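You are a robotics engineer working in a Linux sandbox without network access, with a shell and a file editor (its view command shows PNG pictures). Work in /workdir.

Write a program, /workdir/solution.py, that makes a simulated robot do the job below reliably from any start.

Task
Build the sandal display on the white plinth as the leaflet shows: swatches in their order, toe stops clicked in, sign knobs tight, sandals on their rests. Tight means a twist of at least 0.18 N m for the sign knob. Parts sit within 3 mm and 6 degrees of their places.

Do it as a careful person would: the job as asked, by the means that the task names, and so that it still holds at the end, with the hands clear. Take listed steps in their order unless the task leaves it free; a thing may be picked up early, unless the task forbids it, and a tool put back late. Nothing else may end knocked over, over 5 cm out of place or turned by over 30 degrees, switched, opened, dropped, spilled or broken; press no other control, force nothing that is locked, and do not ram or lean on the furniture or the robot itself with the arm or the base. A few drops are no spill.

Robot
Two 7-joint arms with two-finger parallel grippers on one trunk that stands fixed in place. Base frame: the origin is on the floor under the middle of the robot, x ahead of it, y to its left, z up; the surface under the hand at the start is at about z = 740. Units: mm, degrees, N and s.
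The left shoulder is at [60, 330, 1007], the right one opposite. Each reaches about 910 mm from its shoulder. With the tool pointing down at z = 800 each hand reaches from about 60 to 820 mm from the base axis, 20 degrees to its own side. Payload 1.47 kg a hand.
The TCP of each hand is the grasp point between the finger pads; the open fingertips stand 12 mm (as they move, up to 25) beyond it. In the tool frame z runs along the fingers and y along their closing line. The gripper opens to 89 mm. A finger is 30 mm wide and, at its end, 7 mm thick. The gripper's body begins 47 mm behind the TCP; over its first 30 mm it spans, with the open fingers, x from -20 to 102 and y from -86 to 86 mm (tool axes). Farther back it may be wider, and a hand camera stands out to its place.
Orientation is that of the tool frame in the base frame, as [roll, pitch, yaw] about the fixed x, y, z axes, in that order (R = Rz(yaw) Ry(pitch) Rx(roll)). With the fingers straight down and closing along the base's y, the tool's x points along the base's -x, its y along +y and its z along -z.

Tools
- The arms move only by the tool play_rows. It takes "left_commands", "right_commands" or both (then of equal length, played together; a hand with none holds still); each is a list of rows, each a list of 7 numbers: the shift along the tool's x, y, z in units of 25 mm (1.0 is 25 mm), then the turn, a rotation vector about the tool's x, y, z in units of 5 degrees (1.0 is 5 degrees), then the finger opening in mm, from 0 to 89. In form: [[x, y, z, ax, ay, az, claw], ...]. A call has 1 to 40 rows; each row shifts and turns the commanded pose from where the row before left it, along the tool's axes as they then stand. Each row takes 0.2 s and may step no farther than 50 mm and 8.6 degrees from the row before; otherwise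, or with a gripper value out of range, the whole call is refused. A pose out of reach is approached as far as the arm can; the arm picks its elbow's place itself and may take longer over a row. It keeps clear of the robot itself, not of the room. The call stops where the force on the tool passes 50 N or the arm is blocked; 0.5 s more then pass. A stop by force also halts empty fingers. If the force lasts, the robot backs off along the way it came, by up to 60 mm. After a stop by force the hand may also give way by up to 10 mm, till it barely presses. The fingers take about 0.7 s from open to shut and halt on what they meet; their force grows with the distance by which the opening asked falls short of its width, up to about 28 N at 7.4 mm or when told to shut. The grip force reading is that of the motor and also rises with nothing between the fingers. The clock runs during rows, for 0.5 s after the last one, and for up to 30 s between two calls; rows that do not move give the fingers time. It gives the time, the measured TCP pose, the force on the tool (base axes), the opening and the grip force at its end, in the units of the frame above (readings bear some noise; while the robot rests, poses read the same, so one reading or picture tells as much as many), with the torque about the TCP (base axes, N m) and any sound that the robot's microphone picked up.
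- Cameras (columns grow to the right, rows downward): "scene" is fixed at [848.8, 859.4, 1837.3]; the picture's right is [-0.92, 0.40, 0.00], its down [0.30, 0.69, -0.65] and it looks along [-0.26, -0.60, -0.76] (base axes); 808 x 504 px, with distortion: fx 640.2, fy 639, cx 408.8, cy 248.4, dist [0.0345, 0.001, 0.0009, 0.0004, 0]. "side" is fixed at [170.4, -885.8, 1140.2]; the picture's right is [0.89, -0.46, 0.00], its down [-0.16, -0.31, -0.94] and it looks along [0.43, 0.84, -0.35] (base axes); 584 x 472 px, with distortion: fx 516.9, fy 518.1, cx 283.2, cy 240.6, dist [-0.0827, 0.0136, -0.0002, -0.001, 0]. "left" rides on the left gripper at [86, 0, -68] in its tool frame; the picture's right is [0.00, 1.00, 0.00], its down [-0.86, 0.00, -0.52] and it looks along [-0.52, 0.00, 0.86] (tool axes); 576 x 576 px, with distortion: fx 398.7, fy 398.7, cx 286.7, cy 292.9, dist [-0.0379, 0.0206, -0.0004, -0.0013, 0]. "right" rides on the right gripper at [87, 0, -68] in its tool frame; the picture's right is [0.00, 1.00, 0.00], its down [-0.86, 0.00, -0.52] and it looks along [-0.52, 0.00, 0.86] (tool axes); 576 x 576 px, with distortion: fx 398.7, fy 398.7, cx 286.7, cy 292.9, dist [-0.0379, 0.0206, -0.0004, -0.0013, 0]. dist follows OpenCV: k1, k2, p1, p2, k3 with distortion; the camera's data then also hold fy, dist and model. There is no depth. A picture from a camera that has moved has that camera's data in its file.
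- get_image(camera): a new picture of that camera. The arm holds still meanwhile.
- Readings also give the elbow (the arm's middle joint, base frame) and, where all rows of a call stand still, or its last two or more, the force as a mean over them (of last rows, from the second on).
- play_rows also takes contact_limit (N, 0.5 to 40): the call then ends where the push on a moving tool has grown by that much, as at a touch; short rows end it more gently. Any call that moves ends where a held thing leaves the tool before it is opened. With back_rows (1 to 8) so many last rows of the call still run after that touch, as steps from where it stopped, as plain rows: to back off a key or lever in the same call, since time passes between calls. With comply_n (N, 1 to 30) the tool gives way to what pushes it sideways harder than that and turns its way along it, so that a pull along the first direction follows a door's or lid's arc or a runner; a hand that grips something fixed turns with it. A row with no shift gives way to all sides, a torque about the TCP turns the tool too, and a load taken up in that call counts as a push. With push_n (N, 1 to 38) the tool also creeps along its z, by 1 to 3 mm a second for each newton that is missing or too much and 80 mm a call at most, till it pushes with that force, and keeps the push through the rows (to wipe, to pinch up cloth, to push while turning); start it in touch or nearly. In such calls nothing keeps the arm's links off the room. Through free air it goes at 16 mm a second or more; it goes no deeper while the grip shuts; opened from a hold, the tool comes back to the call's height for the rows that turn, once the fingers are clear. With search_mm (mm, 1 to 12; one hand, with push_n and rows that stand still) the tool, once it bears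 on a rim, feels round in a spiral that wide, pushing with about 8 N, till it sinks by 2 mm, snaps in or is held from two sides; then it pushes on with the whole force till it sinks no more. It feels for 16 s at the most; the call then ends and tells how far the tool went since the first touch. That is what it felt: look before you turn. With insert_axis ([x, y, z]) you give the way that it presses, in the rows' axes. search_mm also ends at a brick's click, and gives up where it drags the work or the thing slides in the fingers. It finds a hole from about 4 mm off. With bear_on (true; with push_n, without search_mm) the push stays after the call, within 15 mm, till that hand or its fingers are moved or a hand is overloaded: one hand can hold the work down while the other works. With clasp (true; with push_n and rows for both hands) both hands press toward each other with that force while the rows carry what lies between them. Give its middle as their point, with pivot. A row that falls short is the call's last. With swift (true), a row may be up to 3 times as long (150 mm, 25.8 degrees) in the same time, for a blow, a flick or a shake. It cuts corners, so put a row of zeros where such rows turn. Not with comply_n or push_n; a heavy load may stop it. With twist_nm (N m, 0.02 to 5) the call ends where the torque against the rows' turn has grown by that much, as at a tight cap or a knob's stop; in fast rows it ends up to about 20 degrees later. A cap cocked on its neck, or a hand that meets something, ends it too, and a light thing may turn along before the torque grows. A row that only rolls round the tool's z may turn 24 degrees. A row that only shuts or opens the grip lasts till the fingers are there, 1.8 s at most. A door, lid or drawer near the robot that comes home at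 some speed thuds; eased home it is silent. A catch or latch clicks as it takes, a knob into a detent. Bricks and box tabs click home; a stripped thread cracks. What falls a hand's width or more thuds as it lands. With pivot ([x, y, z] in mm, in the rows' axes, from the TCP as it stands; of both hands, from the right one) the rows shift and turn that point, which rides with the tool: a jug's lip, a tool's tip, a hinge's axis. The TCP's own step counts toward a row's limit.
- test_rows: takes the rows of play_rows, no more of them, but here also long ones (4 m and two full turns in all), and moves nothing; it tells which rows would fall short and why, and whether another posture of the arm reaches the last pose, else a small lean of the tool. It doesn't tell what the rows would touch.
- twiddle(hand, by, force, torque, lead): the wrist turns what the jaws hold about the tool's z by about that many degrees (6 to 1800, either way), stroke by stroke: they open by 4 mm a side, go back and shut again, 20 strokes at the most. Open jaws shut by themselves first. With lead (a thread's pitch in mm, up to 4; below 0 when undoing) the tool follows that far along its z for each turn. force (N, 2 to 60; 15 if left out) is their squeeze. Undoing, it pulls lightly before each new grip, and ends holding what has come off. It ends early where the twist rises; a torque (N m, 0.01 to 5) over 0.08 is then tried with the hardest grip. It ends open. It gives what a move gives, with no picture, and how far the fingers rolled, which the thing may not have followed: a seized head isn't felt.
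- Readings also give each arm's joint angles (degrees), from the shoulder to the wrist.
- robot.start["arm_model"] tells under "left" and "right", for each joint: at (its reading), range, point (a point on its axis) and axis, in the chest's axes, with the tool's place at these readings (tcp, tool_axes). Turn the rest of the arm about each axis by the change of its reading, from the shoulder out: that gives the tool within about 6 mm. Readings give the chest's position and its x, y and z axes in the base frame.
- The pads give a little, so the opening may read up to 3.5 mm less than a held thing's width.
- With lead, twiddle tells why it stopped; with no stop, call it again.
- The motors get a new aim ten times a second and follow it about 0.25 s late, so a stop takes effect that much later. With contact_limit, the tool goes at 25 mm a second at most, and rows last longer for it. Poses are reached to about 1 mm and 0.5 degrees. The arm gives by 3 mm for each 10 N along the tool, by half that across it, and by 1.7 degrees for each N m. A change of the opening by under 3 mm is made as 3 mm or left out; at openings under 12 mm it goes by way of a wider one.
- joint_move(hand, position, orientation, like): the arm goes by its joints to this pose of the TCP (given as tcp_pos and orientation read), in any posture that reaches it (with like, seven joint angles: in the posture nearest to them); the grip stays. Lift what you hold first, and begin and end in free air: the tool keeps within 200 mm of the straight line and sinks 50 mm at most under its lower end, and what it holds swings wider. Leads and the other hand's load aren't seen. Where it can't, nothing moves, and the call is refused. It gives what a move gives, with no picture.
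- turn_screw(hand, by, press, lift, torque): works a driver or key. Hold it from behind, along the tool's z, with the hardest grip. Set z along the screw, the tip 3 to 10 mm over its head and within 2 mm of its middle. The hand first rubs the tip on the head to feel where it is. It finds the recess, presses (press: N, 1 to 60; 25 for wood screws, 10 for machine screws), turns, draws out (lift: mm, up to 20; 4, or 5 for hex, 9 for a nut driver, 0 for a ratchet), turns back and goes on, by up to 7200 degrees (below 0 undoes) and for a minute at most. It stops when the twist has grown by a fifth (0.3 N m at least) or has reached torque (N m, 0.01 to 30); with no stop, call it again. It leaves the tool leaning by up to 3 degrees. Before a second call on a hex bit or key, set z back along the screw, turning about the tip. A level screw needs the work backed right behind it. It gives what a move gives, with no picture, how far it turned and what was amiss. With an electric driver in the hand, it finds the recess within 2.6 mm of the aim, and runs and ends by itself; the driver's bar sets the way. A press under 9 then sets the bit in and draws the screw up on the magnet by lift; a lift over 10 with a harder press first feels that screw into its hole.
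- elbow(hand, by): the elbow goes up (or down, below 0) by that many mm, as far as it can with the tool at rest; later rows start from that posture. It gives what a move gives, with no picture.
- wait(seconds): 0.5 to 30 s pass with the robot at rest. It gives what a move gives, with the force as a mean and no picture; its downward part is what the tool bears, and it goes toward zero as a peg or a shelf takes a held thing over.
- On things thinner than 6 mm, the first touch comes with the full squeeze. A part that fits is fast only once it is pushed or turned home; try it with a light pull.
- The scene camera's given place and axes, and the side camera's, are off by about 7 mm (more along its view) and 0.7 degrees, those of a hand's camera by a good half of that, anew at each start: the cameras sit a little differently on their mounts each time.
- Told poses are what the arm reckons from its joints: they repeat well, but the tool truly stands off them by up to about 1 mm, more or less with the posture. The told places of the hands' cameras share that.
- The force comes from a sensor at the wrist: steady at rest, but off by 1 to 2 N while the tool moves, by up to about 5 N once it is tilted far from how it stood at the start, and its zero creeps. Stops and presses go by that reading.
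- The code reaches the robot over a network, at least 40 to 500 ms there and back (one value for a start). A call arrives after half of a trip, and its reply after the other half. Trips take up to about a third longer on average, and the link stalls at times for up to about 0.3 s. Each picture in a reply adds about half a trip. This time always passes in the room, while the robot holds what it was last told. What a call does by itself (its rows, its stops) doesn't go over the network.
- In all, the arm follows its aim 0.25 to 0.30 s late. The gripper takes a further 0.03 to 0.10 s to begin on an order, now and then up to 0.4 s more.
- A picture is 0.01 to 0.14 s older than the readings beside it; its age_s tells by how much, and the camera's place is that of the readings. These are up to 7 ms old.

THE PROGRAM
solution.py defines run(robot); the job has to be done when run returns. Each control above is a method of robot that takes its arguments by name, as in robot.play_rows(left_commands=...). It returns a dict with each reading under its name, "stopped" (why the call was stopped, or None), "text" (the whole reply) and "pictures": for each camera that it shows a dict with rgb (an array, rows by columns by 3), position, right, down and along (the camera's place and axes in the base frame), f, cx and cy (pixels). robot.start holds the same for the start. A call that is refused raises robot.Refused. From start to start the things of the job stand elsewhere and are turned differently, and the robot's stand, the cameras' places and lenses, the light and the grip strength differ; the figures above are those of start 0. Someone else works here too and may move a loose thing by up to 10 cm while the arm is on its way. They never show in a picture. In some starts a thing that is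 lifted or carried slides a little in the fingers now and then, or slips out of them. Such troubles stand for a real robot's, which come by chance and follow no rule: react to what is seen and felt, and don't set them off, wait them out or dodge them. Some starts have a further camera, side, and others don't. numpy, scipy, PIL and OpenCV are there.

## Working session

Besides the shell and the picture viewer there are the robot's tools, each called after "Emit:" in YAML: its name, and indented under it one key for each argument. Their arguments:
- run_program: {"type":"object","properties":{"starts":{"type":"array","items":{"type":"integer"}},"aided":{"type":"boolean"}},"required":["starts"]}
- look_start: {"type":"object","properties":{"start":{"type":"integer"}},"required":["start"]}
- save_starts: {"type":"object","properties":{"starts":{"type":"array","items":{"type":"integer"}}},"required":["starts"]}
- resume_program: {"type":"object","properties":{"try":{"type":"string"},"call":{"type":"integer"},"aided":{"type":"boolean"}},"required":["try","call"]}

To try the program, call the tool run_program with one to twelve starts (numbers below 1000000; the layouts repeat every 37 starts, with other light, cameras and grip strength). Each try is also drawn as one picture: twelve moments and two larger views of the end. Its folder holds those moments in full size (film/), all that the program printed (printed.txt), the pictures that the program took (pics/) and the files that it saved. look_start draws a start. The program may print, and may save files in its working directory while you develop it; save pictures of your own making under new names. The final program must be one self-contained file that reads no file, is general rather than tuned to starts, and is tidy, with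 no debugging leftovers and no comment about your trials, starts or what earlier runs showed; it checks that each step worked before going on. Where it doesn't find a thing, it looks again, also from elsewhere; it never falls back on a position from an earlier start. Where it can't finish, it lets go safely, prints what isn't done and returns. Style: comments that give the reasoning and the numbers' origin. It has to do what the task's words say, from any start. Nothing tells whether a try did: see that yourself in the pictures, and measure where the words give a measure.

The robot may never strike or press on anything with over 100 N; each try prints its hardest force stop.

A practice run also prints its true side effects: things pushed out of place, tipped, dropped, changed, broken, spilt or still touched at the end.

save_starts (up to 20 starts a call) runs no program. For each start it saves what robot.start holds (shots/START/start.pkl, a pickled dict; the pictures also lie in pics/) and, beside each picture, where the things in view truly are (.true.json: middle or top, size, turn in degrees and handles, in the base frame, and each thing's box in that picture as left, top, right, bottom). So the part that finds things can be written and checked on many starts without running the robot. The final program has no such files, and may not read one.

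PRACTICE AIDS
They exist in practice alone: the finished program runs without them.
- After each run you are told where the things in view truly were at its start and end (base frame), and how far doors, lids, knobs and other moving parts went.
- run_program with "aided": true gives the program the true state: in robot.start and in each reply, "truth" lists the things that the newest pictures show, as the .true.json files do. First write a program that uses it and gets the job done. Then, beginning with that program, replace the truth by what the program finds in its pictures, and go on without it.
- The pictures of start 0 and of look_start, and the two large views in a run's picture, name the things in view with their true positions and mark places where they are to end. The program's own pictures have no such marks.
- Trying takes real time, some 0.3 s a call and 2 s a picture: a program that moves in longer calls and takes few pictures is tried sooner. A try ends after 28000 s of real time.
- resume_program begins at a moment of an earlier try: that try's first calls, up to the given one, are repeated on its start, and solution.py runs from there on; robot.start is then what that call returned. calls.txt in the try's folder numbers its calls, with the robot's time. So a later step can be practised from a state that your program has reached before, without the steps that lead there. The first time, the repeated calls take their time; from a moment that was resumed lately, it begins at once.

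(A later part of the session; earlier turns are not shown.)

```bash
cd /workdir; cat src/a_geometry.py src/b_models.py
```

```text
import functools
import itertools

import cv2
import numpy as np
from scipy.optimize import linear_sum_assignment
from scipy.spatial import ConvexHull
from scipy.spatial.transform import Rotation

# ----------------------------------------------------------------------------------------------
# Geometry. Poses are 4x4 matrices in mm; most helpers also take stacks of them.
# ----------------------------------------------------------------------------------------------

X, Y, Z = np.eye(3)


def unit(v):
    v = np.asarray(v, float)
    return v / np.maximum(np.linalg.norm(v, axis=-1, keepdims=True), 1e-9)


def wrap(degrees):
    return (degrees + 180.0) % 360.0 - 180.0


def angle(a, b):
    return np.degrees(np.arccos(np.clip((unit(a) * unit(b)).sum(-1), -1, 1)))


def spin(vector):
    """Rotation matrix of a rotation vector in degrees."""
    return Rotation.from_rotvec(np.asarray(vector, float), degrees=True).as_matrix()


def spin_of(R):
    return Rotation.from_matrix(R).as_rotvec(degrees=True)


def pose(p=(0, 0, 0), R=np.eye(3)):
    p, R = np.asarray(p, float), np.asarray(R, float)
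    T = np.zeros(np.broadcast_shapes(p.shape[:-1], R.shape[:-2]) + (4, 4))
    T[..., :3, :3], T[..., :3, 3], T[..., 3, 3] = R, p, 1
    return T


def inverse(T):
    return np.linalg.inv(T)


def apply(T, points):
    return np.asarray(points, float) @ T[:3, :3].T + T[:3, 3]


def shifted(T, by):
    return pose(T[..., :3, 3] + by, T[..., :3, :3])


def turned(T, R, about):
    """T after the rotation R about a point, both given in the base frame."""
    return pose(about + R @ (T[:3, 3] - about), R @ T[:3, :3])


def swing(a, b):
    """Rotation vector of the shortest turn that takes direction a to direction b."""
    return unit(np.cross(a, b)) * np.asarray(angle(a, b))[..., None]


def yaw_of(T):
    return np.degrees(np.arctan2(T[..., 1, 0], T[..., 0, 0]))


def box(x, y, z, frame=np.eye(4)):
    """A list of one box, from its ranges in a frame. A box is 5 rows: middle, half sizes, axes."""
    limits = np.sort(np.array([x, y, z], float), axis=1)
    half = (limits[:, 1] - limits[:, 0]) / 2
    return np.array([[apply(frame, limits.mean(1)), half, *frame[:3, :3].T]])


def drum(radius, z):
    """Four boxes whose union is the octagon round an upright cylinder."""
    side = radius * np.tan(np.pi / 8)
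    return np.vstack([box((-radius, radius), (-side, side), z, pose(R=spin(Z * a)))
                      for a in (0, 45, 90, 135)])


def moved(boxes, T):
    """The boxes at pose T; a stack of n poses gives n lists."""
    out = boxes @ np.swapaxes(T[..., None, :3, :3], -1, -2)
    out[..., 0, :] += T[..., None, :3, 3]
    out[..., 1, :] = boxes[:, 1]
    return out


def grown(boxes, by):
    out = boxes.copy()
    out[..., 1, :] = np.maximum(out[..., 1, :] + by, 0.05)
    return out


def corners(boxes):
    signs = np.array([[x, y, z] for x in (-1, 1) for y in (-1, 1) for z in (-1, 1)])
    return boxes[:, None, 0] + (signs * boxes[:, None, 1]) @ boxes[:, 2:]


def box_gaps(a, b):
    """Gap between paired boxes by their 15 separating axes; below 0 they overlap."""
    R = a[:, 2:] @ np.swapaxes(b[:, 2:], 1, 2)
    t = np.einsum('nij,nj->ni', a[:, 2:], b[:, 0] - a[:, 0])
    size, ha, hb = np.abs(R), a[:, 1], b[:, 1]
    faces_a = np.abs(t) - ha - np.einsum('nij,nj->ni', size, hb)
    faces_b = np.abs(np.einsum('nij,ni->nj', R, t)) - hb - np.einsum('nij,ni->nj', size, ha)
    i, j = [1, 2, 0], [2, 0, 1]
    edges = (np.abs(t[:, j, None] * R[:, i] - t[:, i, None] * R[:, j])
             - ha[:, i, None] * size[:, j] - ha[:, j, None] * size[:, i]
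             - hb[:, None, i] * size[:, :, j] - hb[:, None, j] * size[:, :, i])
    sine = np.sqrt(np.maximum(1 - R * R, 1e-9))
    edges = np.where(sine > 0.05, edges / sine, -np.inf)
    return np.maximum(np.maximum(faces_a.max(1), faces_b.max(1)), edges.max((1, 2)))


def clearance(movers, obstacles, cap=25.0):
    """For each of n lists of boxes, its least gap to the obstacles, counted up to cap."""
    out = np.full(len(movers), float(cap))
    if not len(movers) or not len(obstacles):
        return out
    flat = movers.reshape(-1, 5, 3)
    span, reach = (np.einsum('ni,nij->nj', b[:, 1], np.abs(b[:, 2:])) for b in (flat, obstacles))
    near = np.ones((len(flat), len(obstacles)), bool)
    for k in range(3):
        near &= np.abs(flat[:, None, 0, k] - obstacles[:, 0, k]) < span[:, None, k] + reach[:, k] + cap
    i, j = np.nonzero(near)
    for at in range(0, len(i), 50000):
        part = slice(at, at + 50000)
        np.minimum.at(out, i[part] // movers.shape[1], box_gaps(flat[i[part]], obstacles[j[part]]))
    return out


def ray_lengths(origins, directions, boxes):
    """How many times its direction vector each ray runs till it meets a box (inf if never)."""
    if not len(boxes):
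        return np.full(len(directions), np.inf)
    axes = boxes[:, 2:].reshape(-1, 3).T
    start = (np.atleast_2d(origins) @ axes).reshape(-1, len(boxes), 3)
    start = start - np.einsum('kij,kj->ki', boxes[:, 2:], boxes[:, 0])
    step = (directions @ axes).reshape(-1, len(boxes), 3)
    step = np.where(np.abs(step) < 1e-9, 1e-9, step)
    middle, half = -start / step, boxes[:, 1] / np.abs(step)
    enter, leave = (middle - half).max(2), (middle + half).min(2)
    return np.where((enter < leave) & (leave > 0), np.maximum(enter, 0), np.inf).min(1)

# ----------------------------------------------------------------------------------------------
# Models of the kit. All sizes are the parts' own, measured in close-up pictures and by touch.
# A part's frame has its origin in the middle of its foot and z up, as it sits in the display.
# ----------------------------------------------------------------------------------------------


def ring(radius, z, at=(0, 0), count=24):
    a = np.arange(count) * 2 * np.pi / count
    return np.c_[at[0] + radius * np.cos(a), at[1] + radius * np.sin(a), np.full(count, z)]


def oblong(x, y, z, at=(0, 0)):
    """The corners, counter-clockwise, of a level rectangle with the half sizes x and y."""
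    return np.array([[at[0] + i * x, at[1] + j * y, z] for i, j in ((1, -1), (1, 1), (-1, 1), (-1, -1))])


def hull_planes(points):
    return np.unique(ConvexHull(points).equations.round(4), axis=0)


class Solid:
    """A body stretched over a stack of outlines, as edges with the faces to either side."""

    def __init__(self, outlines, colour=None):
        v = np.array(outlines, float)
        after = np.roll(v, -1, axis=1)
        side = unit(np.cross(after[1:] - v[:-1], v[1:] - after[:-1]))
        caps = [np.tile(unit(np.cross(v[k], after[k]).sum(0)) * sign, (1, v.shape[1], 1))
                for k, sign in ((0, -1), (-1, 1))]
        faces = np.vstack([caps[0], side, caps[1]])
        groups = ((v, v[:-1]), (after, v[1:]), (faces[:-1], side), (faces[1:], np.roll(side, 1, axis=1)))
        self.start, self.end, self.face_a, self.face_b = (np.vstack(g).reshape(-1, 3) for g in groups)
        self.sharp = angle(self.face_a, self.face_b) > 50
        self.colour, self.hole = colour, False
        self.planes = hull_planes(v.reshape(-1, 3))            # what lies behind these is hidden


class Band(Solid):
    """A strap: an arch between two outlines. It is open, so its rims count as outlines on its face."""

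    def __init__(self, first, second, colour):
        super().__init__([first, second], colour)
        count = len(first)
        near, far = slice(0, count), slice(count, 2 * count)
        self.face_a[near], self.face_b[far] = self.face_b[near], self.face_a[far]
        self.start[far], self.end[far] = self.end[far].copy(), self.start[far].copy()
        for name in ('start', 'end', 'face_a', 'face_b', 'sharp'):
            setattr(self, name, np.delete(getattr(self, name), [count - 1, 2 * count - 1], axis=0))


class Mark:
    """An outline on a face, counter-clockwise as seen from outside: a hole's rim, for one."""

    def __init__(self, outline, colour=None):
        self.start = np.array(outline, float)
        self.end = np.roll(self.start, -1, axis=0)
        self.face_a = self.face_b = np.tile(unit(np.cross(self.start, self.end).sum(0)), (len(self.start), 1))
        self.sharp = np.ones(len(self.start), bool)
        self.colour, self.hole, self.planes = colour, colour is None, None


def turned_solid(profile, colour):
    return Solid([ring(radius, z) for radius, z in profile], colour)


def block(x, y, z, colour=None, at=(0, 0)):
    return Solid([oblong(x, y, z[0], at), oblong(x, y, z[1], at)], colour)


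class Shape:
    """What the cameras match (points along the edges) and what the planner avoids (boxes).

    Parts that come in pairs share one shape, which tells that either may stand in for the other."""

    def __init__(self, pieces, boxes, spacing=2.5):
        self.pieces, self.boxes = pieces, boxes
        rows = []
        for index, piece in enumerate(pieces):
            for a, b, *faces, sharp in zip(piece.start, piece.end, piece.face_a, piece.face_b, piece.sharp):
                count = max(1, round(np.linalg.norm(b - a) / spacing))
                rows += [[*(a + (b - a) * (k + 0.5) / count), *((b - a) / count), *faces[0], *faces[1],
                          sharp, piece.hole, index] for k in range(count)]
        rows = np.array(rows)
        self.points, self.steps, self.face_a, self.face_b = np.split(rows[:, :12], 4, axis=1)
        self.sharp, self.hole, self.piece = rows[:, 12] > 0, rows[:, 13] > 0, rows[:, 14].astype(int)
        self.mark = self.sharp & (self.face_a == self.face_b).all(1)
        self.vertices = np.vstack([piece.start for piece in pieces])
        self.middle = (self.vertices.min(0) + self.vertices.max(0)) / 2
        self.size = np.ptp(self.vertices, axis=0)


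# The kit's frame lies in the middle of the plinth's top, x away from the robot, y to its left.
BOARD_Z, TABLE_Z = -16.0, -25.0
BOARD_X, BOARD_Y = (-169.0, 189.0), (-439.0, 439.0)
WELLS = [(59.0 - 46 * k, 122.4) for k in range(5)]            # from far to near
RECESS = (-132.0, -114.3)
POST_Y, POLE_X, POLE_Y = 50.0, 138.5, 118.0
RACK_Y, PEG_Y = 410.0, 325.0
SEAT_DEPTH = 8.0                                              # of the wells and the recess


def plinth_shape():
    pieces = [block(155, 145, (BOARD_Z, 0), 'white'), Mark(oblong(12.4, 25.4, 0, RECESS))]
    pieces += [Mark(ring(13.4, 0, well)) for well in WELLS]
    for side in (1, -1):
        pieces += [Mark(oblong(8.3, 8.3, 22.5, (0, side * POST_Y))),
                   Mark(oblong(6.3, 6.3, 27, (POLE_X, side * POLE_Y)))]
    return Shape(pieces, box((-155, 155), (-145, 145), (-40, 0)), spacing=4)


def fixture_boxes():
    """Table, board, plinth with its sockets, and the racks and stands that the parts come in."""
    boxes = [box((-600, 900), (-1200, 1200), (-100, TABLE_Z)), box(BOARD_X, BOARD_Y, (-40, BOARD_Z)),
             box((-155, 155), (-145, 145), (-40, 0)),
             box((143.5, 151), (240, 369), (-40, -2)), box((166, 173.5), (240, 369), (-40, -2)),
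             box((-157, -133), (378, 436), (-40, -2))]
    for side in (1, -1):
        for x, y, half, top in ((0, POST_Y, 12, 22.5), (POLE_X, POLE_Y, 10, 27),
                                (-9.5, PEG_Y, 14, -4), (-9.5, PEG_Y, 4.5, 12)):
            boxes.append(box((x - half, x + half), (side * y - half, side * y + half), (-40, top)))
        boxes.append(box((-59, 99), (side * RACK_Y - 16, side * RACK_Y + 16), (-40, 6)))
    return np.vstack(boxes)


def floor_height(x, y):
    """Height of table, board or plinth at places in the kit's frame."""
    on_board = (x > BOARD_X[0]) & (x < BOARD_X[1]) & (y > BOARD_Y[0]) & (y < BOARD_Y[1])
    return np.select([(np.abs(x) < 155) & (np.abs(y) < 145), on_board], [0.0, BOARD_Z], TABLE_Z)


def swatch_shape(colour):
    """A drum with a chamfered foot and a domed top."""
    profile = [(11.5, 0), (12.85, 1.3), (12.85, 19.5), (11.7, 22.2), (8.85, 23.2), (3.2, 23.9)]
    return Shape([turned_solid(profile, colour)], drum(13, (0, 24)), spacing=1.5)


def holder_shape():
    return Shape([block(11.8, 24.8, (0, 26), 'black'), Mark(oblong(1.3, 22.5, 26))],
                 box((-12, 12), (-25, 25), (0, 26)))


def ticket_shape():
    return Shape([block(1, 22, (0, 42), 'yellow')], box((-1, 1), (-22, 22), (0, 42)))


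def post_shape(height):
    return Shape([block(8, 8, (0, height)), block(4.5, 4.5, (height, height + 18))],
                 np.vstack([box((-8, 8), (-8, 8), (0, height)), box((-4.5, 4.5), (-4.5, 4.5), (height, height + 18))]))


@functools.cache
def pole_shape():
    rod = Solid([ring(2.5, z, count=12) for z in (134, 205)])
    return Shape([block(6, 6, (0, 134)), rod],
                 np.vstack([box((-6, 6), (-6, 6), (0, 134)), box((-2.5, 2.5), (-2.5, 2.5), (134, 205))]), spacing=4)


REST_SLOPE, REST_KINK = 10.4, -115.0


def rest_top(x):
    """Height of a rest's top over the foot of its boss: a slope that ends in a level toe."""
    return 26.0 + np.maximum(x, REST_KINK) * np.tan(np.radians(REST_SLOPE))


TOE_HOLE = np.array([-127.0, 0.0, rest_top(-127.0)])


@functools.cache
def rest_shape():
    def on_top(outline, by=0.0):
        return np.c_[outline[:, :2], rest_top(outline[:, 0]) + by]

    corner = ring(22, 0, count=20)
    outline = np.vstack([corner[:6] + (78.2, 5, 0), (REST_KINK, 27, 0), corner[5:11] + (-118.4, 5, 0),
                         corner[10:16] + (-118.4, -5, 0), (REST_KINK, -27, 0),
                         corner[[15, 16, 17, 18, 19, 0]] + (78.2, -5, 0)])
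    plate = Solid([on_top(outline, -8.2), on_top(outline)], 'brown')
    plate.planes = hull_planes(plate.start[plate.start[:, 0] >= REST_KINK])
    pieces = [plate, block(15.5, 15.5, (0, 15), 'brown'),
              Mark(on_top(oblong(5, 5, 0))), Mark(on_top(ring(3.1, 0, TOE_HOLE, 12)))]
    boxes = [box((-118, 102), (-27, 27), (-8, 0), pose((0, 0, rest_top(0)), spin(Y * -REST_SLOPE))),
             box((-140, -112), (-27, 27), (TOE_HOLE[2] - 8, TOE_HOLE[2])), box((-15.5, 15.5), (-15.5, 15.5), (0, 20))]
    return Shape(pieces, np.vstack(boxes), spacing=4)


@functools.cache
def stop_shape():
    """The origin is at the shoulder, which comes to lie on the rest; the pin points down."""
    profile = [(6.35, 0), (6.35, 21.5), (5.6, 23.3), (4, 24)]
    return Shape([turned_solid(profile, 'brass'), turned_solid([(2.2, -8.5), (2.9, -6), (2.9, 0)], 'brass')],
                 np.vstack([drum(6.35, (0, 24)), box((-3, 3), (-3, 3), (-8.5, 0))]), spacing=1.5)


def sign_shape():
    holes = [Mark(ring(3.5, 56, (0, side * POLE_Y), 12)) for side in (1, -1)]
    holes += [Mark(ring(3.5, 0, (0, side * POLE_Y), 12)[::-1]) for side in (1, -1)]
    return Shape([block(7, 132, (0, 56), 'teal')] + holes, box((-7, 7), (-132, 132), (0, 56)), spacing=5)


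@functools.cache
def knob_shape():
    pieces = [turned_solid([(13.3, 6), (13.3, 19.4), (12.7, 20)], 'black'), turned_solid([(7.5, 0), (7.5, 6)], 'black'),
              Mark(ring(3.1, 20, count=12)), Mark(ring(3.1, 0, count=12)[::-1])]
    return Shape(pieces, np.vstack([drum(13.4, (6, 20)), drum(7.5, (0, 6))]), spacing=2)


# The left sandal's insole, counter-clockwise from the toe's tip, and its height along x.
INSOLE = np.array([(-113, -9), (-110, -17.5), (-102.5, -25.5), (-91.5, -31), (-77, -34.5), (-61, -36.5), (-44, -35.5),
                   (-31, -32.5), (-16, -27), (-1, -22), (17, -20.5), (34, -22), (54, -25), (90, -24.5), (101, -19),
                   (108.5, -11.5), (112, -0.5), (108.5, 12), (99.5, 18.5), (87, 23), (49, 27), (14, 30.5), (-1, 32),
                   (-21, 35), (-41, 36.5), (-61, 35), (-77, 31), (-92, 23.5), (-103, 14.5), (-111, 2)])
INSOLE_HEIGHT = ((-112, -60, 20, 112), (11, 8, 13.4, 16))
# The edges of its two straps: x at the inner foot, x at the outer foot, y of both feet, height.
STRAPS = np.array([[(-74.4, -69.5, -37.1, 35.4, 34.2), (-42.9, -37.5, -37, 35.8, 40.4)],
                   [(-25.8, -23.6, -23.5, 33.3, 46.7), (10.5, 13, -23.7, 33.2, 51)]])


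def sandal_waist(side):
    """Behind the straps the sole's edges run parallel, 51 mm apart and 5 degrees askew."""
    return pose((33, 3 * side, 0), spin(Z * -5.1 * side))


def sandal_shape(side):
    """The sandal of the left rest (side 1) or its mirror image for the right one (side -1)."""
    def mirrored(outline):
        return (outline * (1, side, 1))[::side]

    def arch(x_in, x_out, y_in, y_out, height):
        a = np.radians(np.linspace(0, 180, 15))
        across = (1 + np.sign(np.cos(a)) * np.abs(np.cos(a)) ** 0.83) / 2
        return mirrored(np.c_[x_in + (x_out - x_in) * across, y_in + (y_out - y_in) * across,
                              14 + (height - 14) * np.abs(np.sin(a)) ** 0.83])

    pieces = [Mark(mirrored(np.c_[INSOLE, np.interp(INSOLE[:, 0], *INSOLE_HEIGHT)]), 'tan')]
    pieces += [Band(arch(*front), arch(*back), 'white') for front, back in STRAPS]
    boxes = [box(x, np.multiply(y, side), z) for x, y, z in (
        ((-115, -92), (-33, 25), (0, 11)), ((-92, -20), (-39, 39), (0, 11)), ((-20, 14), (-29, 36), (0, 14)),
        ((56, 115), (-27, 28), (0, 16)), ((-74, -37), (-37, 36), (11, 40)), ((-26, 13), (-24, 33), (11, 51)))]
    return Shape(pieces, np.vstack(boxes + [box((-23, 23), (-26, 26), (0, 15), sandal_waist(side))]), spacing=4)


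# The swatches' colours as the leaflet prints them.
PRINTED = dict(blue=(48, 58, 84), red=(120, 54, 46), green=(64, 79, 47), black=(40, 37, 33), yellow=(136, 105, 48))


def on_leaflet(across, up):
    """Points of the leaflet's face, from shares of its 424 x 302 mm; it leans back by 28.5 degrees."""
    across, up = np.broadcast_arrays(across, up)
    return np.c_[302 * up * np.sin(np.radians(28.5)), 424 * (0.5 - across), 302 * up * np.cos(np.radians(28.5))]


def leaflet_shape():
    """Its edge, the dark plan "from above" and some of the frames round its steps."""
    pieces = [Mark(on_leaflet((left, right, right, left), (low, low, high, high))) for left, right, low, high in (
        (0.7095, 0.865, 0.0335, 0.2665), (0, 1, 0, 1), (0.023, 0.215, 0.027, 0.9), (0.407, 0.6, 0.321, 0.9),
        (0.6, 0.978, 0.027, 0.321), (0.023, 0.791, 0.611, 0.9))]
    for piece in pieces[1:]:
        piece.hole = False
    return Shape(pieces, box((0, 150), (-212, 212), (0, 302), pose(R=spin(Y * 28.5))), spacing=8)
```

```bash
cd /workdir; cat src/c_vision.py src/d_body.py
```

```text
# ----------------------------------------------------------------------------------------------
# Seeing. A part is placed by pulling its model's edges onto the edges in one or more pictures.
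# ----------------------------------------------------------------------------------------------


class Seat:
    """What is learnt about one hand: its arm's offset, its camera's true seat and colour cast."""

    def __init__(self):
        self.offset, self.mount, self.white = np.zeros(3), np.eye(4), np.ones(3, np.float32)


class View:
    """One picture of a hand camera, with the camera's pose and the part that the fingers hide."""

    def __init__(self, picture, told_tool, opening, seat):
        axes = np.array([picture[key] for key in ('right', 'down', 'along')], float).T
        self.told = pose(picture['position'], Rotation.from_matrix(axes).as_matrix())
        self.told_tool, self.opening, self.seat = told_tool, opening, seat
        self.focal = np.array([picture['f'], picture.get('fy', picture['f'])])
        self.centre = np.array([picture['cx'], picture['cy']])
        self.dist = np.array(picture.get('dist', np.zeros(5)), float)
        self.rgb = cv2.GaussianBlur(np.ascontiguousarray(picture['rgb']), (0, 0), 0.7)
        self.others = np.zeros((0, 5, 3))
        self.update()

    def update(self):
        self.tool = shifted(self.told_tool, self.seat.offset)
        self.camera = shifted(self.told, self.seat.offset) @ self.seat.mount
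        self.eye = self.camera[:3, 3]
        self.maps = {}
        self.open = np.ones(self.rgb.shape[:2], np.uint8)
        palm = box((-24, 24), (-53, 53), (-56, -46))
        for points in corners(moved(grown(np.vstack([finger_boxes(self.opening), palm]), 1.0), self.tool)):
            if self.local(points)[:, 2].min() > 15:
                cv2.fillConvexPoly(self.open, cv2.convexHull(self.project(points).round().astype(np.int32)), 0)

    def local(self, points):
        return (points - self.eye) @ self.camera[:3, :3]

    def project(self, points):
        q = self.local(np.asarray(points, float))
        xy = np.clip(q[..., :2] / np.maximum(q[..., 2:], 1.0), -3, 3)
        x, y = xy[..., 0], xy[..., 1]
        k1, k2, p1, p2, k3 = self.dist
        r = np.minimum(x * x + y * y, 1.5)         # the lens model holds only inside the picture
        scale = 1 + r * (k1 + r * (k2 + r * k3))
        return self.centre + self.focal * np.stack([x * scale + 2 * p1 * x * y + p2 * (r + 2 * x * x),
                                                    y * scale + 2 * p2 * x * y + p1 * (r + 2 * y * y)], -1)

    def rays(self, pixels):
        lens = np.array([[self.focal[0], 0, self.centre[0]], [0, self.focal[1], self.centre[1]], [0, 0, 1]])
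        flat = cv2.undistortPoints(np.asarray(pixels, float).reshape(-1, 1, 2), lens, self.dist)[:, 0]
        return unit(np.c_[flat, np.ones(len(flat))] @ self.camera[:3, :3].T)

    def sample(self, image, pixels):
        return cv2.remap(image, pixels.astype(np.float32), None, cv2.INTER_LINEAR, borderMode=cv2.BORDER_REPLICATE)

    def shows(self, points, obstacles=()):
        """Which points lie in the picture, hidden neither by the fingers nor by the boxes."""
        pixels = self.project(points)
        ok = (self.local(points)[:, 2] > 30) & ((pixels > 4) & (pixels < np.array(self.open.shape[::-1]) - 5)).all(1)
        ok[ok] = self.open[pixels[ok, 1].astype(int), pixels[ok, 0].astype(int)] > 0
        for boxes in (obstacles, self.others):
            if len(boxes) and ok.any():
                ok[ok] = ray_lengths(self.eye, points[ok] - self.eye, boxes) > 1
        return ok

    def picture(self):
        if 'picture' not in self.maps:
            self.maps['picture'] = self.rgb.astype(np.float32)
        return self.maps['picture']

    def colour(self, name):
        """For each pixel, from 0 to 1, how well it goes with one of the kit's colours."""
        if name not in self.maps:
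            self.maps[name] = colour_map(self.picture() / self.seat.white, name)
        return self.maps[name]


def ramp(value, zero, one):
    return np.clip((value - zero) / (one - zero), 0, 1).astype(np.float32)


def colour_map(rgb, name):
    """The kit's colours lie well apart in u = log(r/g) and w = log(g/b), whatever the exposure.

    The board is at (0.13, 0.26), the racks at (0.23, 0.32), table and plinth at (0, 0)."""
    r, g, b = np.moveaxis(np.log(rgb + 6), 2, 0)
    u, w = r - g, g - b
    if name in ('black', 'white'):
        small = cv2.medianBlur(cv2.resize(g, None, fx=0.125, fy=0.125, interpolation=cv2.INTER_AREA), 3)
        bright = cv2.resize(cv2.blur(cv2.dilate(small, np.ones((17, 17))), (9, 9)), g.shape[::-1])
        if name == 'white':
            return ramp(np.abs(u + w), 0.3, 0.14) * ramp(np.abs(u), 0.16, 0.08) * ramp(g - bright, -1.2, -0.8)
        tint = 0.22 * ramp(g - bright, -1.0, -2.0)           # dark faces take on the board's colour
        return (ramp(g - bright, -0.3, -0.65) * ramp(np.abs(u + w) - 1.5 * tint, 0.3, 0.16)
                * ramp(np.abs(u) - tint, 0.2, 0.1))
    return {'blue': lambda: ramp(w, -0.13, -0.26) * ramp(u, 0.0, -0.12),
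            'teal': lambda: ramp(u, -0.12, -0.28) * ramp(np.abs(w), 0.32, 0.2),
            'green': lambda: ramp(u, 0.0, -0.12) * ramp(w, 0.18, 0.3),
            'red': lambda: ramp(u - w, 0.18, 0.36),
            'yellow': lambda: ramp(w - 2.2 * u, -0.05, 0.2) * ramp(w, 0.42, 0.65) * ramp(u, -0.02, 0.06),
            'brass': lambda: ramp(w - 1.7 * u, 0.05, 0.3) * ramp(w, 0.42, 0.7) * ramp(u, -0.02, 0.06),
            'tan': lambda: ramp(u, 0.27, 0.37) * ramp(w - u, -0.02, 0.1) * ramp(w - 2 * u, 0.15, 0.0),
            'brown': lambda: ramp(u - 0.5 * w, 0.09, 0.15) * ramp(w - u, 0.18, 0.06) * ramp(u - w, 0.36, 0.22),
            }[name]()


def visible_edges(shape, T, view, obstacles):
    """The model's edge points that a view shows, with their pixels and outward normals."""
    eye = apply(inverse(T), view.eye)
    sight = eye - shape.points
    front_a, front_b = ((face * sight).sum(1) > 0 for face in (shape.face_a, shape.face_b))
    outline = front_a ^ front_b
    # A crease is told from the outline only where neither of its faces is seen at a graze.
    square_on = np.minimum((shape.face_a * unit(sight)).sum(1), (shape.face_b * unit(sight)).sum(1)) > 0.15
    index = np.nonzero(outline | (square_on & shape.sharp))[0]
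    for k, piece in enumerate(shape.pieces):
        if piece.planes is not None and len(shape.pieces) > 1:
            depth = shape.points[index] @ piece.planes[:, :3].T + piece.planes[:, 3] + 0.2
            rate = sight[index] @ piece.planes[:, :3].T + 1e-9
            enter = np.where(rate < 0, -depth / rate, 0).max(1)
            leave = np.where(rate > 0, -depth / rate, 1).min(1)
            index = index[(enter >= leave) | (shape.piece[index] == k)]
    index = index[view.shows(apply(T, shape.points[index]), obstacles)]
    points, steps = apply(T, shape.points[index]), shape.steps[index] @ T[:3, :3].T
    pixels = view.project(points)
    along = view.project(points + steps / 2) - view.project(points - steps / 2)
    normals = unit(along[:, ::-1] * (1, -1))
    outward = np.where(shape.mark[index, None], np.cross(shape.steps, shape.face_a)[index],
                       (shape.face_a + shape.face_b)[index])
    flip = ((view.project(points + unit(outward) @ T[:3, :3].T) - pixels) * normals).sum(1) < 0
    normals[flip] *= -1
    return index, points, pixels, normals, np.linalg.norm(along, axis=1), (outline | shape.mark)[index]


class Match:
    """For each visible edge point of a model, the likeliest edge in the picture within reach."""

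    def __init__(self, shape, T, view, obstacles, reach):
        index, self.points, self.pixels, self.normals, length, outline = visible_edges(shape, T, view, obstacles)
        self.index, self.length = index, length * np.where(outline, 1.0, 0.4)
        if not len(index):
            self.offset = self.strength = np.zeros(0)
            self.slope = np.zeros((0, 3))
            return
        span = int(np.ceil(reach)) + 1
        steps = np.arange(-span - 4, span + 5)
        line = self.pixels[:, None] + steps[:, None] * self.normals[:, None]
        beside = self.normals[:, None, ::-1] * (1.3, -1.3)
        rgb = sum(view.sample(view.picture(), line + k * beside) for k in (-1, 0, 1)) / 3

        def at(values, by):
            return values[:, 4 + by:values.shape[1] - 4 + by]

        step = at(rgb, 1) - at(rgb, -1)
        rise = np.linalg.norm(step, axis=2)
        # Contrast relative to the brightness there; the 25 keeps grain in the dark from counting.
        contrast = rise / (np.linalg.norm(at(rgb, 2) + at(rgb, -2), axis=2) / 2 + 25)
        score = contrast ** 2 / (contrast ** 2 + 0.07 ** 2)
        score[shape.hole[index]] *= step[shape.hole[index]].sum(2) > 0         # holes are darker inside
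        for k, piece in enumerate(shape.pieces):
            mine = shape.piece[index] == k
            if piece.colour and mine.any():
                member = view.sample(view.colour(piece.colour), line[mine])
                inside, outside = ((at(member, 2 * s) + at(member, 4 * s)) / 2 for s in (-1, 1))
                score[mine] *= (0.1 + 0.9 * inside) * np.where(outline[mine, None], 1 - 0.7 * outside,
                                                               0.1 + 0.9 * outside)
        before, here, after = rise[:, :-2], rise[:, 1:-1], rise[:, 2:]
        score = score[:, 1:-1] * (here >= before) * (here > after)
        place = steps[5:-5] + 0.5 * (before - after) / np.minimum(before + after - 2 * here, -1e-6)
        best = np.arange(len(index)), (score * np.exp(-(steps[5:-5] / (reach + 1)) ** 2)).argmax(1)
        self.strength = score[best]
        self.offset = np.where(self.strength > 0, place[best], 0)
        # How many pixels the edge moves along its normal for each mm that the point moves.
        q, scaled = view.local(self.points), self.normals * view.focal
        slope = np.c_[scaled, -(scaled * q[:, :2]).sum(1) / q[:, 2]] / q[:, 2:]
        self.slope = slope @ view.camera[:3, :3].T

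    def weights(self):
        """Neighbouring points err alike, so a view counts as 30 independent ones at most."""
        return self.strength * self.length / max(self.length.sum() / 30, 6.0)

    def by_motion(self, about):
        """Pixels per mm of shift and per degree of turn about a point, in the base frame."""
        return np.c_[self.slope, np.radians(np.cross(self.points - about, self.slope))]

    def support(self, only=slice(None), width=1.2):
        """The length, in pixels, of the model's edges that the picture bears out."""
        return (self.length * self.strength * np.exp(-0.5 * (self.offset / width) ** 2))[only].sum()


def robust_step(J, offsets, weights, prior, drift, scale):
    """Least squares that disregard stray matches, with a prior that pulls drift back to zero."""
    step = np.zeros(J.shape[1])
    for width in (2 * scale, scale, scale):
        w = weights / (1 + ((offsets - J @ step) / width) ** 2) ** 2
        step = np.linalg.solve(J.T @ (J * w[:, None]) + np.diag(prior), J.T @ (w * offsets) - prior * drift)
    return step


# How far a first guess may be off: mm along and degrees about x, y and z.
ON_SURFACE = np.array([20, 20, 0.02, 0.02, 0.02, 20])
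ANY_POSE = np.array([20, 20, 10, 20, 20, 20])


def fit(shape, T, views, obstacles, doubt=ANY_POSE, reaches=(12, 8, 5, 3, 2, 2), axes=np.eye(3)):
    """The pose near T that suits the views, the share of its edges found, and their length."""
    drift, frame = np.zeros(6), np.kron(np.eye(2), axes)
    obstacles = [between(view.eye, apply(T, shape.middle), shape.size.max(), obstacles) for view in views]
    for reach in reaches:
        about = apply(T, shape.middle)
        matches = [Match(shape, T, view, boxes, reach) for view, boxes in zip(views, obstacles)]
        step = robust_step(np.vstack([m.by_motion(about) for m in matches]) @ frame,
                           np.hstack([m.offset for m in matches]), np.hstack([m.weights() for m in matches]),
                           1.0 / np.square(doubt), drift, 0.6 + reach / 3)
        drift += step
        step = frame @ step
        T = shifted(turned(T, spin(step[3:]), about), step[:3])
    matches = [Match(shape, T, view, boxes, 2) for view, boxes in zip(views, obstacles)]
    length = sum(m.length.sum() for m in matches)
    return T, sum(m.support() for m in matches) / (length + 20), length


def between(eye, point, size, boxes):
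    """Those of the boxes that may hide something of this size at the point."""
    if not len(boxes):
        return boxes
    z = unit(point - eye)
    x = unit(np.cross(z, X if abs(z[0]) < 0.9 else Y))
    half = size / 2 + 20
    beam = box((-half, half), (-half, half), (0, np.linalg.norm(point - eye) + half),
               pose(eye, np.c_[x, np.cross(z, x), z]))
    return grown(boxes[box_gaps(np.repeat(beam, len(boxes), 0), boxes) < 0], -0.8)


def find_plinth(plinth, views, height):
    """Coarse pose of the plinth: a pale rectangle with a rim of warm-coloured board round it.

    Floor and table can pass for that, so the wells and sockets must be seen in it as well."""
    guesses, cell = [], 3.0
    u, v = np.meshgrid(np.arange(100, 1000, cell), np.arange(-500, 500, cell), indexing='ij')
    for yaw in range(-12, 13, 3):
        frame = pose((0, 0, height), spin(Z * yaw))
        points = apply(frame, np.c_[u.ravel(), v.ravel(), np.zeros(u.size)])
        total, seen = np.zeros(u.shape), np.zeros(u.shape)
        for view in views:
            rgb = view.sample(view.picture(), view.project(points).reshape(*u.shape, 2)) + 6
            shown = view.shows(points).reshape(u.shape)
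            total += np.log(rgb[..., 0] / rgb[..., 2]) * shown
            seen += shown

        def band(x, y, at=(0, 0)):
            size = (int(y / cell) | 1, int(x / cell) | 1)
            sums = [np.roll(cv2.blur(a, size), [-round(s / cell) for s in at], (0, 1)) for a in (total, seen)]
            return np.where(sums[1] > 0.3, sums[0] / (sums[1] + 1e-6), np.nan)

        inside = band(300, 280)
        rims = [band(9, 280, (s * 163, 0)) for s in (1, -1)] + [band(300, 9, (0, s * 153)) for s in (1, -1)]
        contrast = np.nan_to_num(np.array(rims) - inside)
        score = (contrast.mean(0) + contrast.min(0)) / 2
        for _ in range(3):
            i, j = np.unravel_index(score.argmax(), score.shape)
            guesses.append((score[i, j], frame @ pose((u[i, j], v[i, j], 0))))
            score[np.hypot(u - u[i, j], v - v[i, j]) < 60] = 0
    tried = []
    for _, guess in sorted(guesses, key=lambda entry: -entry[0]):
        if len(tried) < 5 and all(np.linalg.norm((guess - T)[:3, 3]) > 40 for T in tried):
            tried.append(guess)
            for view in views:
                T = fit(plinth, guess, [view], (), (20, 20, 10, 1, 1, 5), (20, 12, 8, 5, 3, 2))[0]
                match = Match(plinth, T, view, (), 2)
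                holes = plinth.hole[match.index]
                if match.support(only=holes) > max(150, 0.35 * match.length[holes].sum()):
                    return pose((*T[:2, 3], height), spin(Z * yaw_of(T)))
    return None


def calibrate(plinth, kit, views, obstacles, height_known):
    """Fit the plinth's pose and the seats of the cameras that took the views, all together.

    Returns the pose and, for each view, the share of the plinth's edges that was found."""
    seats = list({id(view.seat): view.seat for view in views}.values())
    # The plinth lies level. As stated, a camera's seat is off by some 4 mm and 0.4 degrees and
    # an arm by about 1 mm. Turning hands tell all of these apart, except for the height.
    free = 0.01 if height_known else 1.0
    doubt = np.array([30, 30, 10 * free, 0.05, 0.05, 5] + [6, 6, 6, 0.6, 0.6, 0.6, 1, 1, free] * len(seats))
    drift = np.zeros(len(doubt))
    for reach in (5, 3, 2, 2) if height_known else (22, 16, 12, 8, 5, 3, 2):
        matches = [Match(plinth, kit, view, grown(moved(obstacles, kit), -0.8), reach) for view in views]
        rows = []
        for view, match in zip(views, matches):
            J, at = np.zeros((len(match.offset), len(doubt))), 6 + 9 * seats.index(view.seat)
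            J[:, :6] = match.by_motion(kit[:3, 3])
            J[:, at:at + 6] = -match.by_motion(view.eye) @ np.kron(np.eye(2), view.camera[:3, :3])
            J[:, at + 6:at + 9] = -match.slope
            rows.append(J)
        step = robust_step(np.vstack(rows), np.hstack([m.offset for m in matches]),
                           np.hstack([m.weights() for m in matches]), 1.0 / doubt ** 2, drift, 0.8 + reach / 3)
        drift += step
        kit = pose(kit[:3, 3] + step[:3], spin(step[3:6]) @ kit[:3, :3])
        for seat, change in zip(seats, step[6:].reshape(-1, 9)):
            seat.mount = seat.mount @ pose(change[:3], spin(change[3:6]))
            seat.offset = seat.offset + change[6:]
        for view in views:
            view.update()
    return kit, [m.support() / (m.length.sum() + 20) for m in matches]


def white_of(views, kit):
    """A camera's colour cast, from the plinth's white top."""
    grid = np.mgrid[-100:101:10, -90:91:10, 0:1].reshape(3, -1).T
    points = apply(kit, grid)
    rgb = np.vstack([view.sample(view.picture(), view.project(points)[None])[0, view.shows(points)] for view in views])
    rgb = rgb[rgb.max(1) <= max(245, np.percentile(rgb.max(1), 20))]          # clipped pixels have no cast
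    return np.median(rgb / rgb[:, 1:2], axis=0).astype(np.float32)

# ----------------------------------------------------------------------------------------------
# The robot's body, as boxes in the tool frame (z along the fingers, x toward the hand camera).
# ----------------------------------------------------------------------------------------------

DOWN = np.diag([1.0, -1.0, -1.0])
CAMERA = pose((86.5, 0, -68), np.array([[0, 1, 0], [-0.855, 0, -0.518], [-0.518, 0, 0.855]]).T)
UPPER_ARM, FOREARM = 297.7, 351.2            # from the joint positions in robot.start['arm_model']
WRIST_BACK, WRIST_OFFSET = 247.0, 76.0

# The stated outline of the hand, grown by 3 to 5 mm: palm, motor housing, plug, camera, wrist.
HAND_BOXES = np.vstack([box((-30, 30), (-53, 53), (-90, -45)), box((-41, 41), (-53, 53), (-150, -90)),
                        box((-61, -30), (-20, 20), (-126, -79)), box((68, 111), (-26, 26), (-110, -58)),
                        box((30, 105), (-22, 22), (-165, -95)), box((-46, 46), (-46, 46), (-300, -150))])


def fingertip(opening):
    """How far the fingertips stand beyond the TCP; they swing outward as the fingers shut."""
    return np.interp(opening, (0, 12, 26, 40, 60, 89), (24.5, 25.4, 25.3, 24.4, 21.2, 12.5))


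def finger_boxes(opening, other=None):
    """Per finger: the thin end of the pad, its thick part, and two boxes round the links.

    With another opening, the boxes cover the fingers' whole way between the two."""
    narrow, wide = sorted((opening, opening if other is None else other))
    tip, inner, gap = max(fingertip(narrow), fingertip(wide)), narrow / 2, wide / 2
    knuckle = np.interp(wide, (0, 26, 55, 89), (52, 62, 73, 84)) + 2
    parts = (((-15, 15), (inner, gap + 7), (tip - 13, tip)), ((-15, 15), (inner, gap + 13.5), (tip - 46, tip - 13)),
             ((-11, 11), (inner, gap + 31), (tip - 58, tip - 38)), ((-11, 11), (0, knuckle), (-90, tip - 54)))
    return np.vstack([box(x, np.multiply(y, side), z) for side in (1, -1) for x, y, z in parts])


def hand_boxes(opening, other=None):
    return np.vstack([HAND_BOXES, finger_boxes(opening, other)])


def backed(tool, mm):
    """The tool drawn back along its fingers."""
    return shifted(tool, -mm * tool[..., :3, 2])


def tool_axes(heading, lean=0.0, roll=0.0):
    """Fingers down with the camera toward heading; lean swings the fingers toward the camera."""
    heading, lean, roll = (np.asarray(a, float)[..., None] for a in np.broadcast_arrays(heading, lean, roll))
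    return spin(Z * heading) @ spin(Y * -lean) @ spin(X * roll) @ DOWN


def heading_and_tilt(R):
    """A tool orientation as a heading about the vertical followed by one tilt (a rotation vector)."""
    tilt = swing(-Z, R[..., :3, 2])
    return yaw_of(spin(-tilt) @ R[..., :3, :3]), tilt


class Posture:
    """Where an arm would be, elbow up, for a stack of tool poses.

    The arm picks its own elbow, so this only ranks poses; test_rows has the last word."""

    def __init__(self, shoulder, tools):
        x, z = tools[:, :3, 0], tools[:, :3, 2]
        flange = tools[:, :3, 3] - WRIST_BACK * z
        out = unit((flange - shoulder) * (1, 1, 0))
        left = np.cross(Z, out)
        forearm = unit(out - 0.6 * Z)
        for _ in range(2):
            hinge = np.cross(forearm, z)
            hinge = hinge * np.sign((hinge * left).sum(1, keepdims=True) + 1e-9) + 0.3 * left
            offset = unit(np.cross(z, hinge))
            self.wrist = flange - WRIST_OFFSET * offset
            self.stretch = np.linalg.norm(self.wrist - shoulder, axis=1)
            line = unit(self.wrist - shoulder)
            up = unit(Z - line * line[:, 2:])
            along = (UPPER_ARM ** 2 - FOREARM ** 2 + self.stretch ** 2) / (2 * self.stretch)
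            rise = np.sqrt(np.maximum(UPPER_ARM ** 2 - along ** 2, 0))
            self.elbow = shoulder + line * along[:, None] + up * rise[:, None]
            forearm = unit(self.wrist - self.elbow - up * 77.5)      # its axis passes over the elbow
        self.bend = angle(forearm, z) * np.sign((np.cross(forearm, z) * left).sum(1))
        self.span = np.linalg.norm((self.wrist - shoulder)[:, :2], axis=1)
        self.roll = np.degrees(np.arctan2(-(np.cross(offset, x) * z).sum(1), (offset * x).sum(1)))

    def strain(self):
        """0 for an easy pose, about 1 at the edge of what the arm can do, inf beyond it."""
        strain = (ramp(self.stretch, 600, 645) + ramp(self.span, 260, 170) + ramp(np.abs(self.roll), 140, 180)
                  + ramp(self.bend, 115, 150) + 0.4 * ramp(np.abs(self.bend), 20, 0))
        return np.where((self.stretch > 644) | (self.span < 150), np.inf, strain)

    def boxes(self):
        return limb_boxes(self.elbow, self.wrist, 56)


def limb_boxes(a, b, radius):
    """One box for each pair of joints a, b, round the link between them."""
    z = unit(b - a)
    x = unit(np.cross(z, Z + 1e-3 * X))
    half = np.c_[np.full((len(a), 2), radius), np.linalg.norm(b - a, axis=1) / 2 + 0.8 * radius]
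    return np.stack([(a + b) / 2, half, x, np.cross(z, x), z], axis=1)
```

```bash
cd /workdir; cat src/e_arm.py
```

```text
# ----------------------------------------------------------------------------------------------
# Moving. Ways are planned round the known things and put to test_rows before they are played.
# ----------------------------------------------------------------------------------------------

ROW_MM, ROW_DEGREES = 48.0, 8.3        # just under the 50 mm and 8.6 degrees that a row may take
WIDE_OPEN = 89.0


class Trouble(Exception):
    """A step did not go as planned; the caller may look again and retry."""


class Stance:
    """A tool pose as position, tilt and a heading that is not wrapped, so that it tells the way round."""

    def __init__(self, p, heading, tilt):
        self.p, self.heading, self.tilt = np.asarray(p, float), heading, tilt

    @staticmethod
    def near(T, heading):
        own, tilt = heading_and_tilt(T)
        return Stance(T[:3, 3], heading + wrap(own - heading), tilt)

    def at(self, p):
        return Stance(p, self.heading, self.tilt)

    def turn_to(self, other):
        """The most that the tool turns on the way; the two motions add up the more, the more it is tilted."""
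        about, over = abs(other.heading - self.heading), np.linalg.norm(other.tilt - self.tilt)
        lean = np.radians(min(90, max(np.linalg.norm(self.tilt), np.linalg.norm(other.tilt))))
        return np.sqrt(about ** 2 + over ** 2 + 2 * about * over * np.sin(lean))

    def seconds_to(self, other):
        return 0.2 * max(np.linalg.norm(other.p - self.p) / ROW_MM, self.turn_to(other) / ROW_DEGREES)

    def poses_to(self, other, mm, degrees):
        """The poses on the straight way there, at most so far apart, without this one."""
        count = int(np.ceil(max(np.linalg.norm(other.p - self.p) / mm, self.turn_to(other) / degrees, 1)))
        t = np.arange(1, count + 1)[:, None] / count
        headings = self.heading + t[:, 0] * (other.heading - self.heading)
        return pose(self.p + t * (other.p - self.p), spin(self.tilt + t * (other.tilt - self.tilt)) @ tool_axes(headings))


def rows_through(start, poses, opening):
    steps = inverse(np.concatenate([[start], poses[:-1]])) @ poses
    return np.c_[steps[:, :3, 3] / 25, spin_of(steps[:, :3, :3]) / 5, np.full(len(steps), opening)].tolist()


class Link:
    """The calls to the robot, and its latest readings."""

    def __init__(self, robot):
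        self.robot, self.reading, self.snaps = robot, dict(robot.start), 0

    def call(self, name, **arguments):
        try:
            reply = getattr(self.robot, name)(**arguments)
        except self.robot.Refused as refusal:
            raise Trouble(f'{name} was refused: {refusal}') from None
        self.reading.update(reply)
        self.snaps += 'heard: snap' in reply['text']
        trace(name, arguments, reply)  #DEV
        return reply


class Arm:
    def __init__(self, link, name):
        self.link, self.name, self.side = link, name, 1 if name == 'left' else -1
        start = link.robot.start
        model = start['arm_model'][name]
        self.shoulder = np.array(start['chest position']) + np.array(model['point'][0]) @ np.array(start['chest axes'])
        self.roll_sign = -np.sign(np.dot(model['axis'][6], model['tool_axes'][2]))
        self.seat = Seat()
        self.opening = WIDE_OPEN
        self.part, self.held = None, None      # what it holds, and that part's pose in the tool frame
        self.span, self.source = 0.0, None     # how wide that part is, and the place it came from

    def read(self, what):
        return np.array(self.link.reading[f'{self.name}_{what}'], float)

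    def told(self):
        return pose(self.read('tcp_pos'), Rotation.from_euler('xyz', self.read('orientation'), degrees=True).as_matrix())

    def tool(self):
        return shifted(self.told(), self.seat.offset)

    def width(self):
        return float(self.read('gripper_width'))

    def holds(self):
        """The opening reads up to 3.5 mm less than the width of a held thing."""
        return -4.0 < self.width() - self.span < 2.0

    def bearing(self, p):
        return np.degrees(np.arctan2(p[..., 1] - self.shoulder[1], p[..., 0] - self.shoulder[0]))

    def stance(self):
        """The last joint tells which way round the hand has come to its heading."""
        T = self.tool()
        return Stance.near(T, self.bearing(T[:3, 3]) + self.roll_sign * self.read('joint angles')[6])

    def stances(self, T):
        """The ways round to a pose: one, or two where the last joint comes near its ends."""
        roll, bearing = Posture(self.shoulder, T[None]).roll[0], self.bearing(T[:3, 3])
        rolls = [roll] + ([roll - 360 * np.sign(roll)] if abs(roll) > 165 else [])
        return [Stance.near(T, bearing + r) for r in rolls]

    def body(self, tool, hand, elbow=None):
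        """The whole arm at a pose, with room to spare, for the other arm to keep clear of."""
        posture = Posture(self.shoulder, tool[None])
        elbow = posture.elbow if elbow is None else elbow[None]
        return np.vstack([moved(hand, tool), limb_boxes(self.shoulder[None], elbow, 70), limb_boxes(elbow, posture.wrist, 70)])

    def own_boxes(self):
        return self.body(self.tool(), self.hand(), self.read('elbow'))

    def hand(self):
        """The boxes of the hand as it is, with what it holds."""
        load = [moved(self.part.shape.boxes, self.held)] if self.part else []
        return np.vstack([hand_boxes(self.width())] + load)

    def room(self, poses, hand, obstacles):
        """Clearance and strain of the arm with these hand boxes at each of the poses."""
        posture = Posture(self.shoulder, poses)
        boxes = np.concatenate([moved(hand, poses), posture.boxes()[:, None]], axis=1)
        return clearance(boxes, obstacles), posture.strain()

    def route(self, start, goal, leaving, arriving, obstacles):
        """The lowest free way: out of the one place, across, and into the other. None if there is none.

        leaving and arriving are the hand's boxes; the fingers may move after the way's first leg.
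        Low ways keep a drop harmless. Across, 12 mm of room allow for corners that the arm cuts."""
        def free(a, b, need=12.0, hand=arriving):
            gaps, strain = self.room(a.poses_to(b, 15, 5), hand, obstacles)
            return gaps.min() >= need and np.isfinite(strain).all()

        def exits(end, height, hand):
            rise = height - end.p[2]
            if rise < 1:
                return [end]
            here = end.poses_to(end, 1, 1)
            need = min(4.0, self.room(here, hand, obstacles)[0][0] - 0.5)
            inward = unit((self.shoulder - end.p) * (1, 1, 0))
            ways = [Z, here[0, :3, 2] / min(here[0, 2, 2], -0.4), Z + 0.6 * inward, Z + 1.5 * inward]
            tops = (end.at(end.p + rise * way) for way in ways)
            return [top for top in tops if free(end, top, need, hand)][:2]

        if self.room(start.poses_to(start, 1, 1), arriving, obstacles)[0][0] > 4 and free(start, goal):
            return [start, start, goal]
        base = max(start.p[2], goal.p[2])
        for height in base + np.array([0, 20, 45, 75, 110, 150, 200, 260, 320]):
            entries = exits(goal, height, arriving)
            for a in exits(start, height, leaving) if entries else ():
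                if self.room(a.poses_to(a, 1, 1), arriving, obstacles)[0][0] < 4:
                    continue
                for b in entries:
                    if free(a, b):
                        return [start, a, b, goal]
                    middle = (a.p + b.p) / 2
                    middle[:2] = self.shoulder[:2] + 420 * unit((middle - self.shoulder)[:2])
                    via = Stance(middle, (a.heading + b.heading) / 2, (a.tilt + b.tilt) / 2)
                    if free(a, via) and free(via, b):
                        return [start, a, via, b, goal]
        return None

    def reaches(self, way):
        """Whether the arm can follow these stances, the first of which is its present one."""
        for mm, degrees in ((150, 25), (300, 50)):
            poses = np.concatenate([a.poses_to(b, mm, degrees) for a, b in zip(way, way[1:]) if a is not b])
            if len(poses) <= 40:
                break
        try:
            reply = self.link.robot.test_rows(**{f'{self.name}_commands': rows_through(self.tool(), poses, self.opening)})
        except self.link.robot.Refused:
            return False
        return 'fall short' not in reply['text']

    def play(self, rows, **options):
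        for at in range(0, len(rows), 40):
            reply = self.link.call('play_rows', **{f'{self.name}_commands': rows[at:at + 40]}, **options)
            if reply['stopped']:
                break
        return reply

    def still(self, count=1):
        return [[0.0] * 6 + [float(self.opening)]] * count

    def follow(self, way, opening=None):
        """Play a way. A still row at each corner lets the arm, which lags by 0.3 s, catch up.

        The arm swings its elbow round as the hand turns, so long turns pause to raise it again."""
        rows, last, turn = [], self.tool(), 0.0
        for leg, (a, b) in enumerate(zip(way, way[1:])):
            if leg == 1 and opening not in (None, self.opening):
                self.opening = opening
                rows += self.still()
            if a.seconds_to(b) < 1e-4:
                continue
            poses = a.poses_to(b, ROW_MM, ROW_DEGREES)
            for piece in np.array_split(poses, max(1, int(np.ceil(a.turn_to(b) / 130)))):
                rows += rows_through(last, piece, self.opening) + self.still()
                last, turn = piece[-1], turn + a.turn_to(b) * len(piece) / len(poses)
                if turn > 50:
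                    self.play_to(rows, last)
                    self.raise_elbow()
                    rows, turn = [], 0.0
        if rows:
            self.play_to(rows, last)

    def play_to(self, rows, T):
        stopped = self.play(rows)['stopped']
        if stopped or np.linalg.norm((self.tool() - T)[:3, 3]) > 15:
            raise Trouble(f"the {self.name} arm did not get there: {stopped or 'it fell short'}")

    def raise_elbow(self):
        sunk = Posture(self.shoulder, self.tool()[None]).elbow[0, 2] - self.read('elbow')[2]
        if sunk > 25:
            self.link.call('elbow', hand=self.name, by=float(sunk - 5))

    def straight_to(self, T, mm=ROW_MM, **options):
        """A short straight move from the measured pose."""
        here = self.stance()
        poses = here.poses_to(Stance.near(T, here.heading), mm, ROW_DEGREES * min(1.0, mm / 15))
        return self.play(rows_through(self.tool(), poses, self.opening) + self.still(), **options)

    def settle(self, T, within=0.4):
        """Take out what a move has missed; each landing scatters by some tenths of a millimetre."""
        for _ in range(3):
            miss = inverse(self.tool()) @ T
            if np.linalg.norm(miss[:3, 3]) < within and np.linalg.norm(spin_of(miss[:3, :3])) < within:
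                return
            self.straight_to(T)

    def shift_rows(self, by, mm):
        count = max(1, int(np.ceil(np.linalg.norm(by) / mm)))
        return [[*(self.tool()[:3, :3].T @ by / count / 25).tolist(), 0.0, 0.0, 0.0, float(self.opening)]] * count

    def shift(self, by, mm=ROW_MM, **options):
        """Shift the commanded pose, in base axes."""
        return self.play(self.shift_rows(np.asarray(by, float), mm), **options)

    def press(self, direction, newtons, **options):
        return self.play(self.still(4), push_n=newtons, insert_axis=(self.tool()[:3, :3].T @ direction).tolist(), **options)

    def grip(self, opening):
        self.opening = float(np.clip(opening, 0, WIDE_OPEN))
        return self.play(self.still(2))

    def view(self):
        reply = self.link.call('get_image', camera=self.name)
        return View(reply['pictures'][self.name], self.told(), self.width(), self.seat)
```

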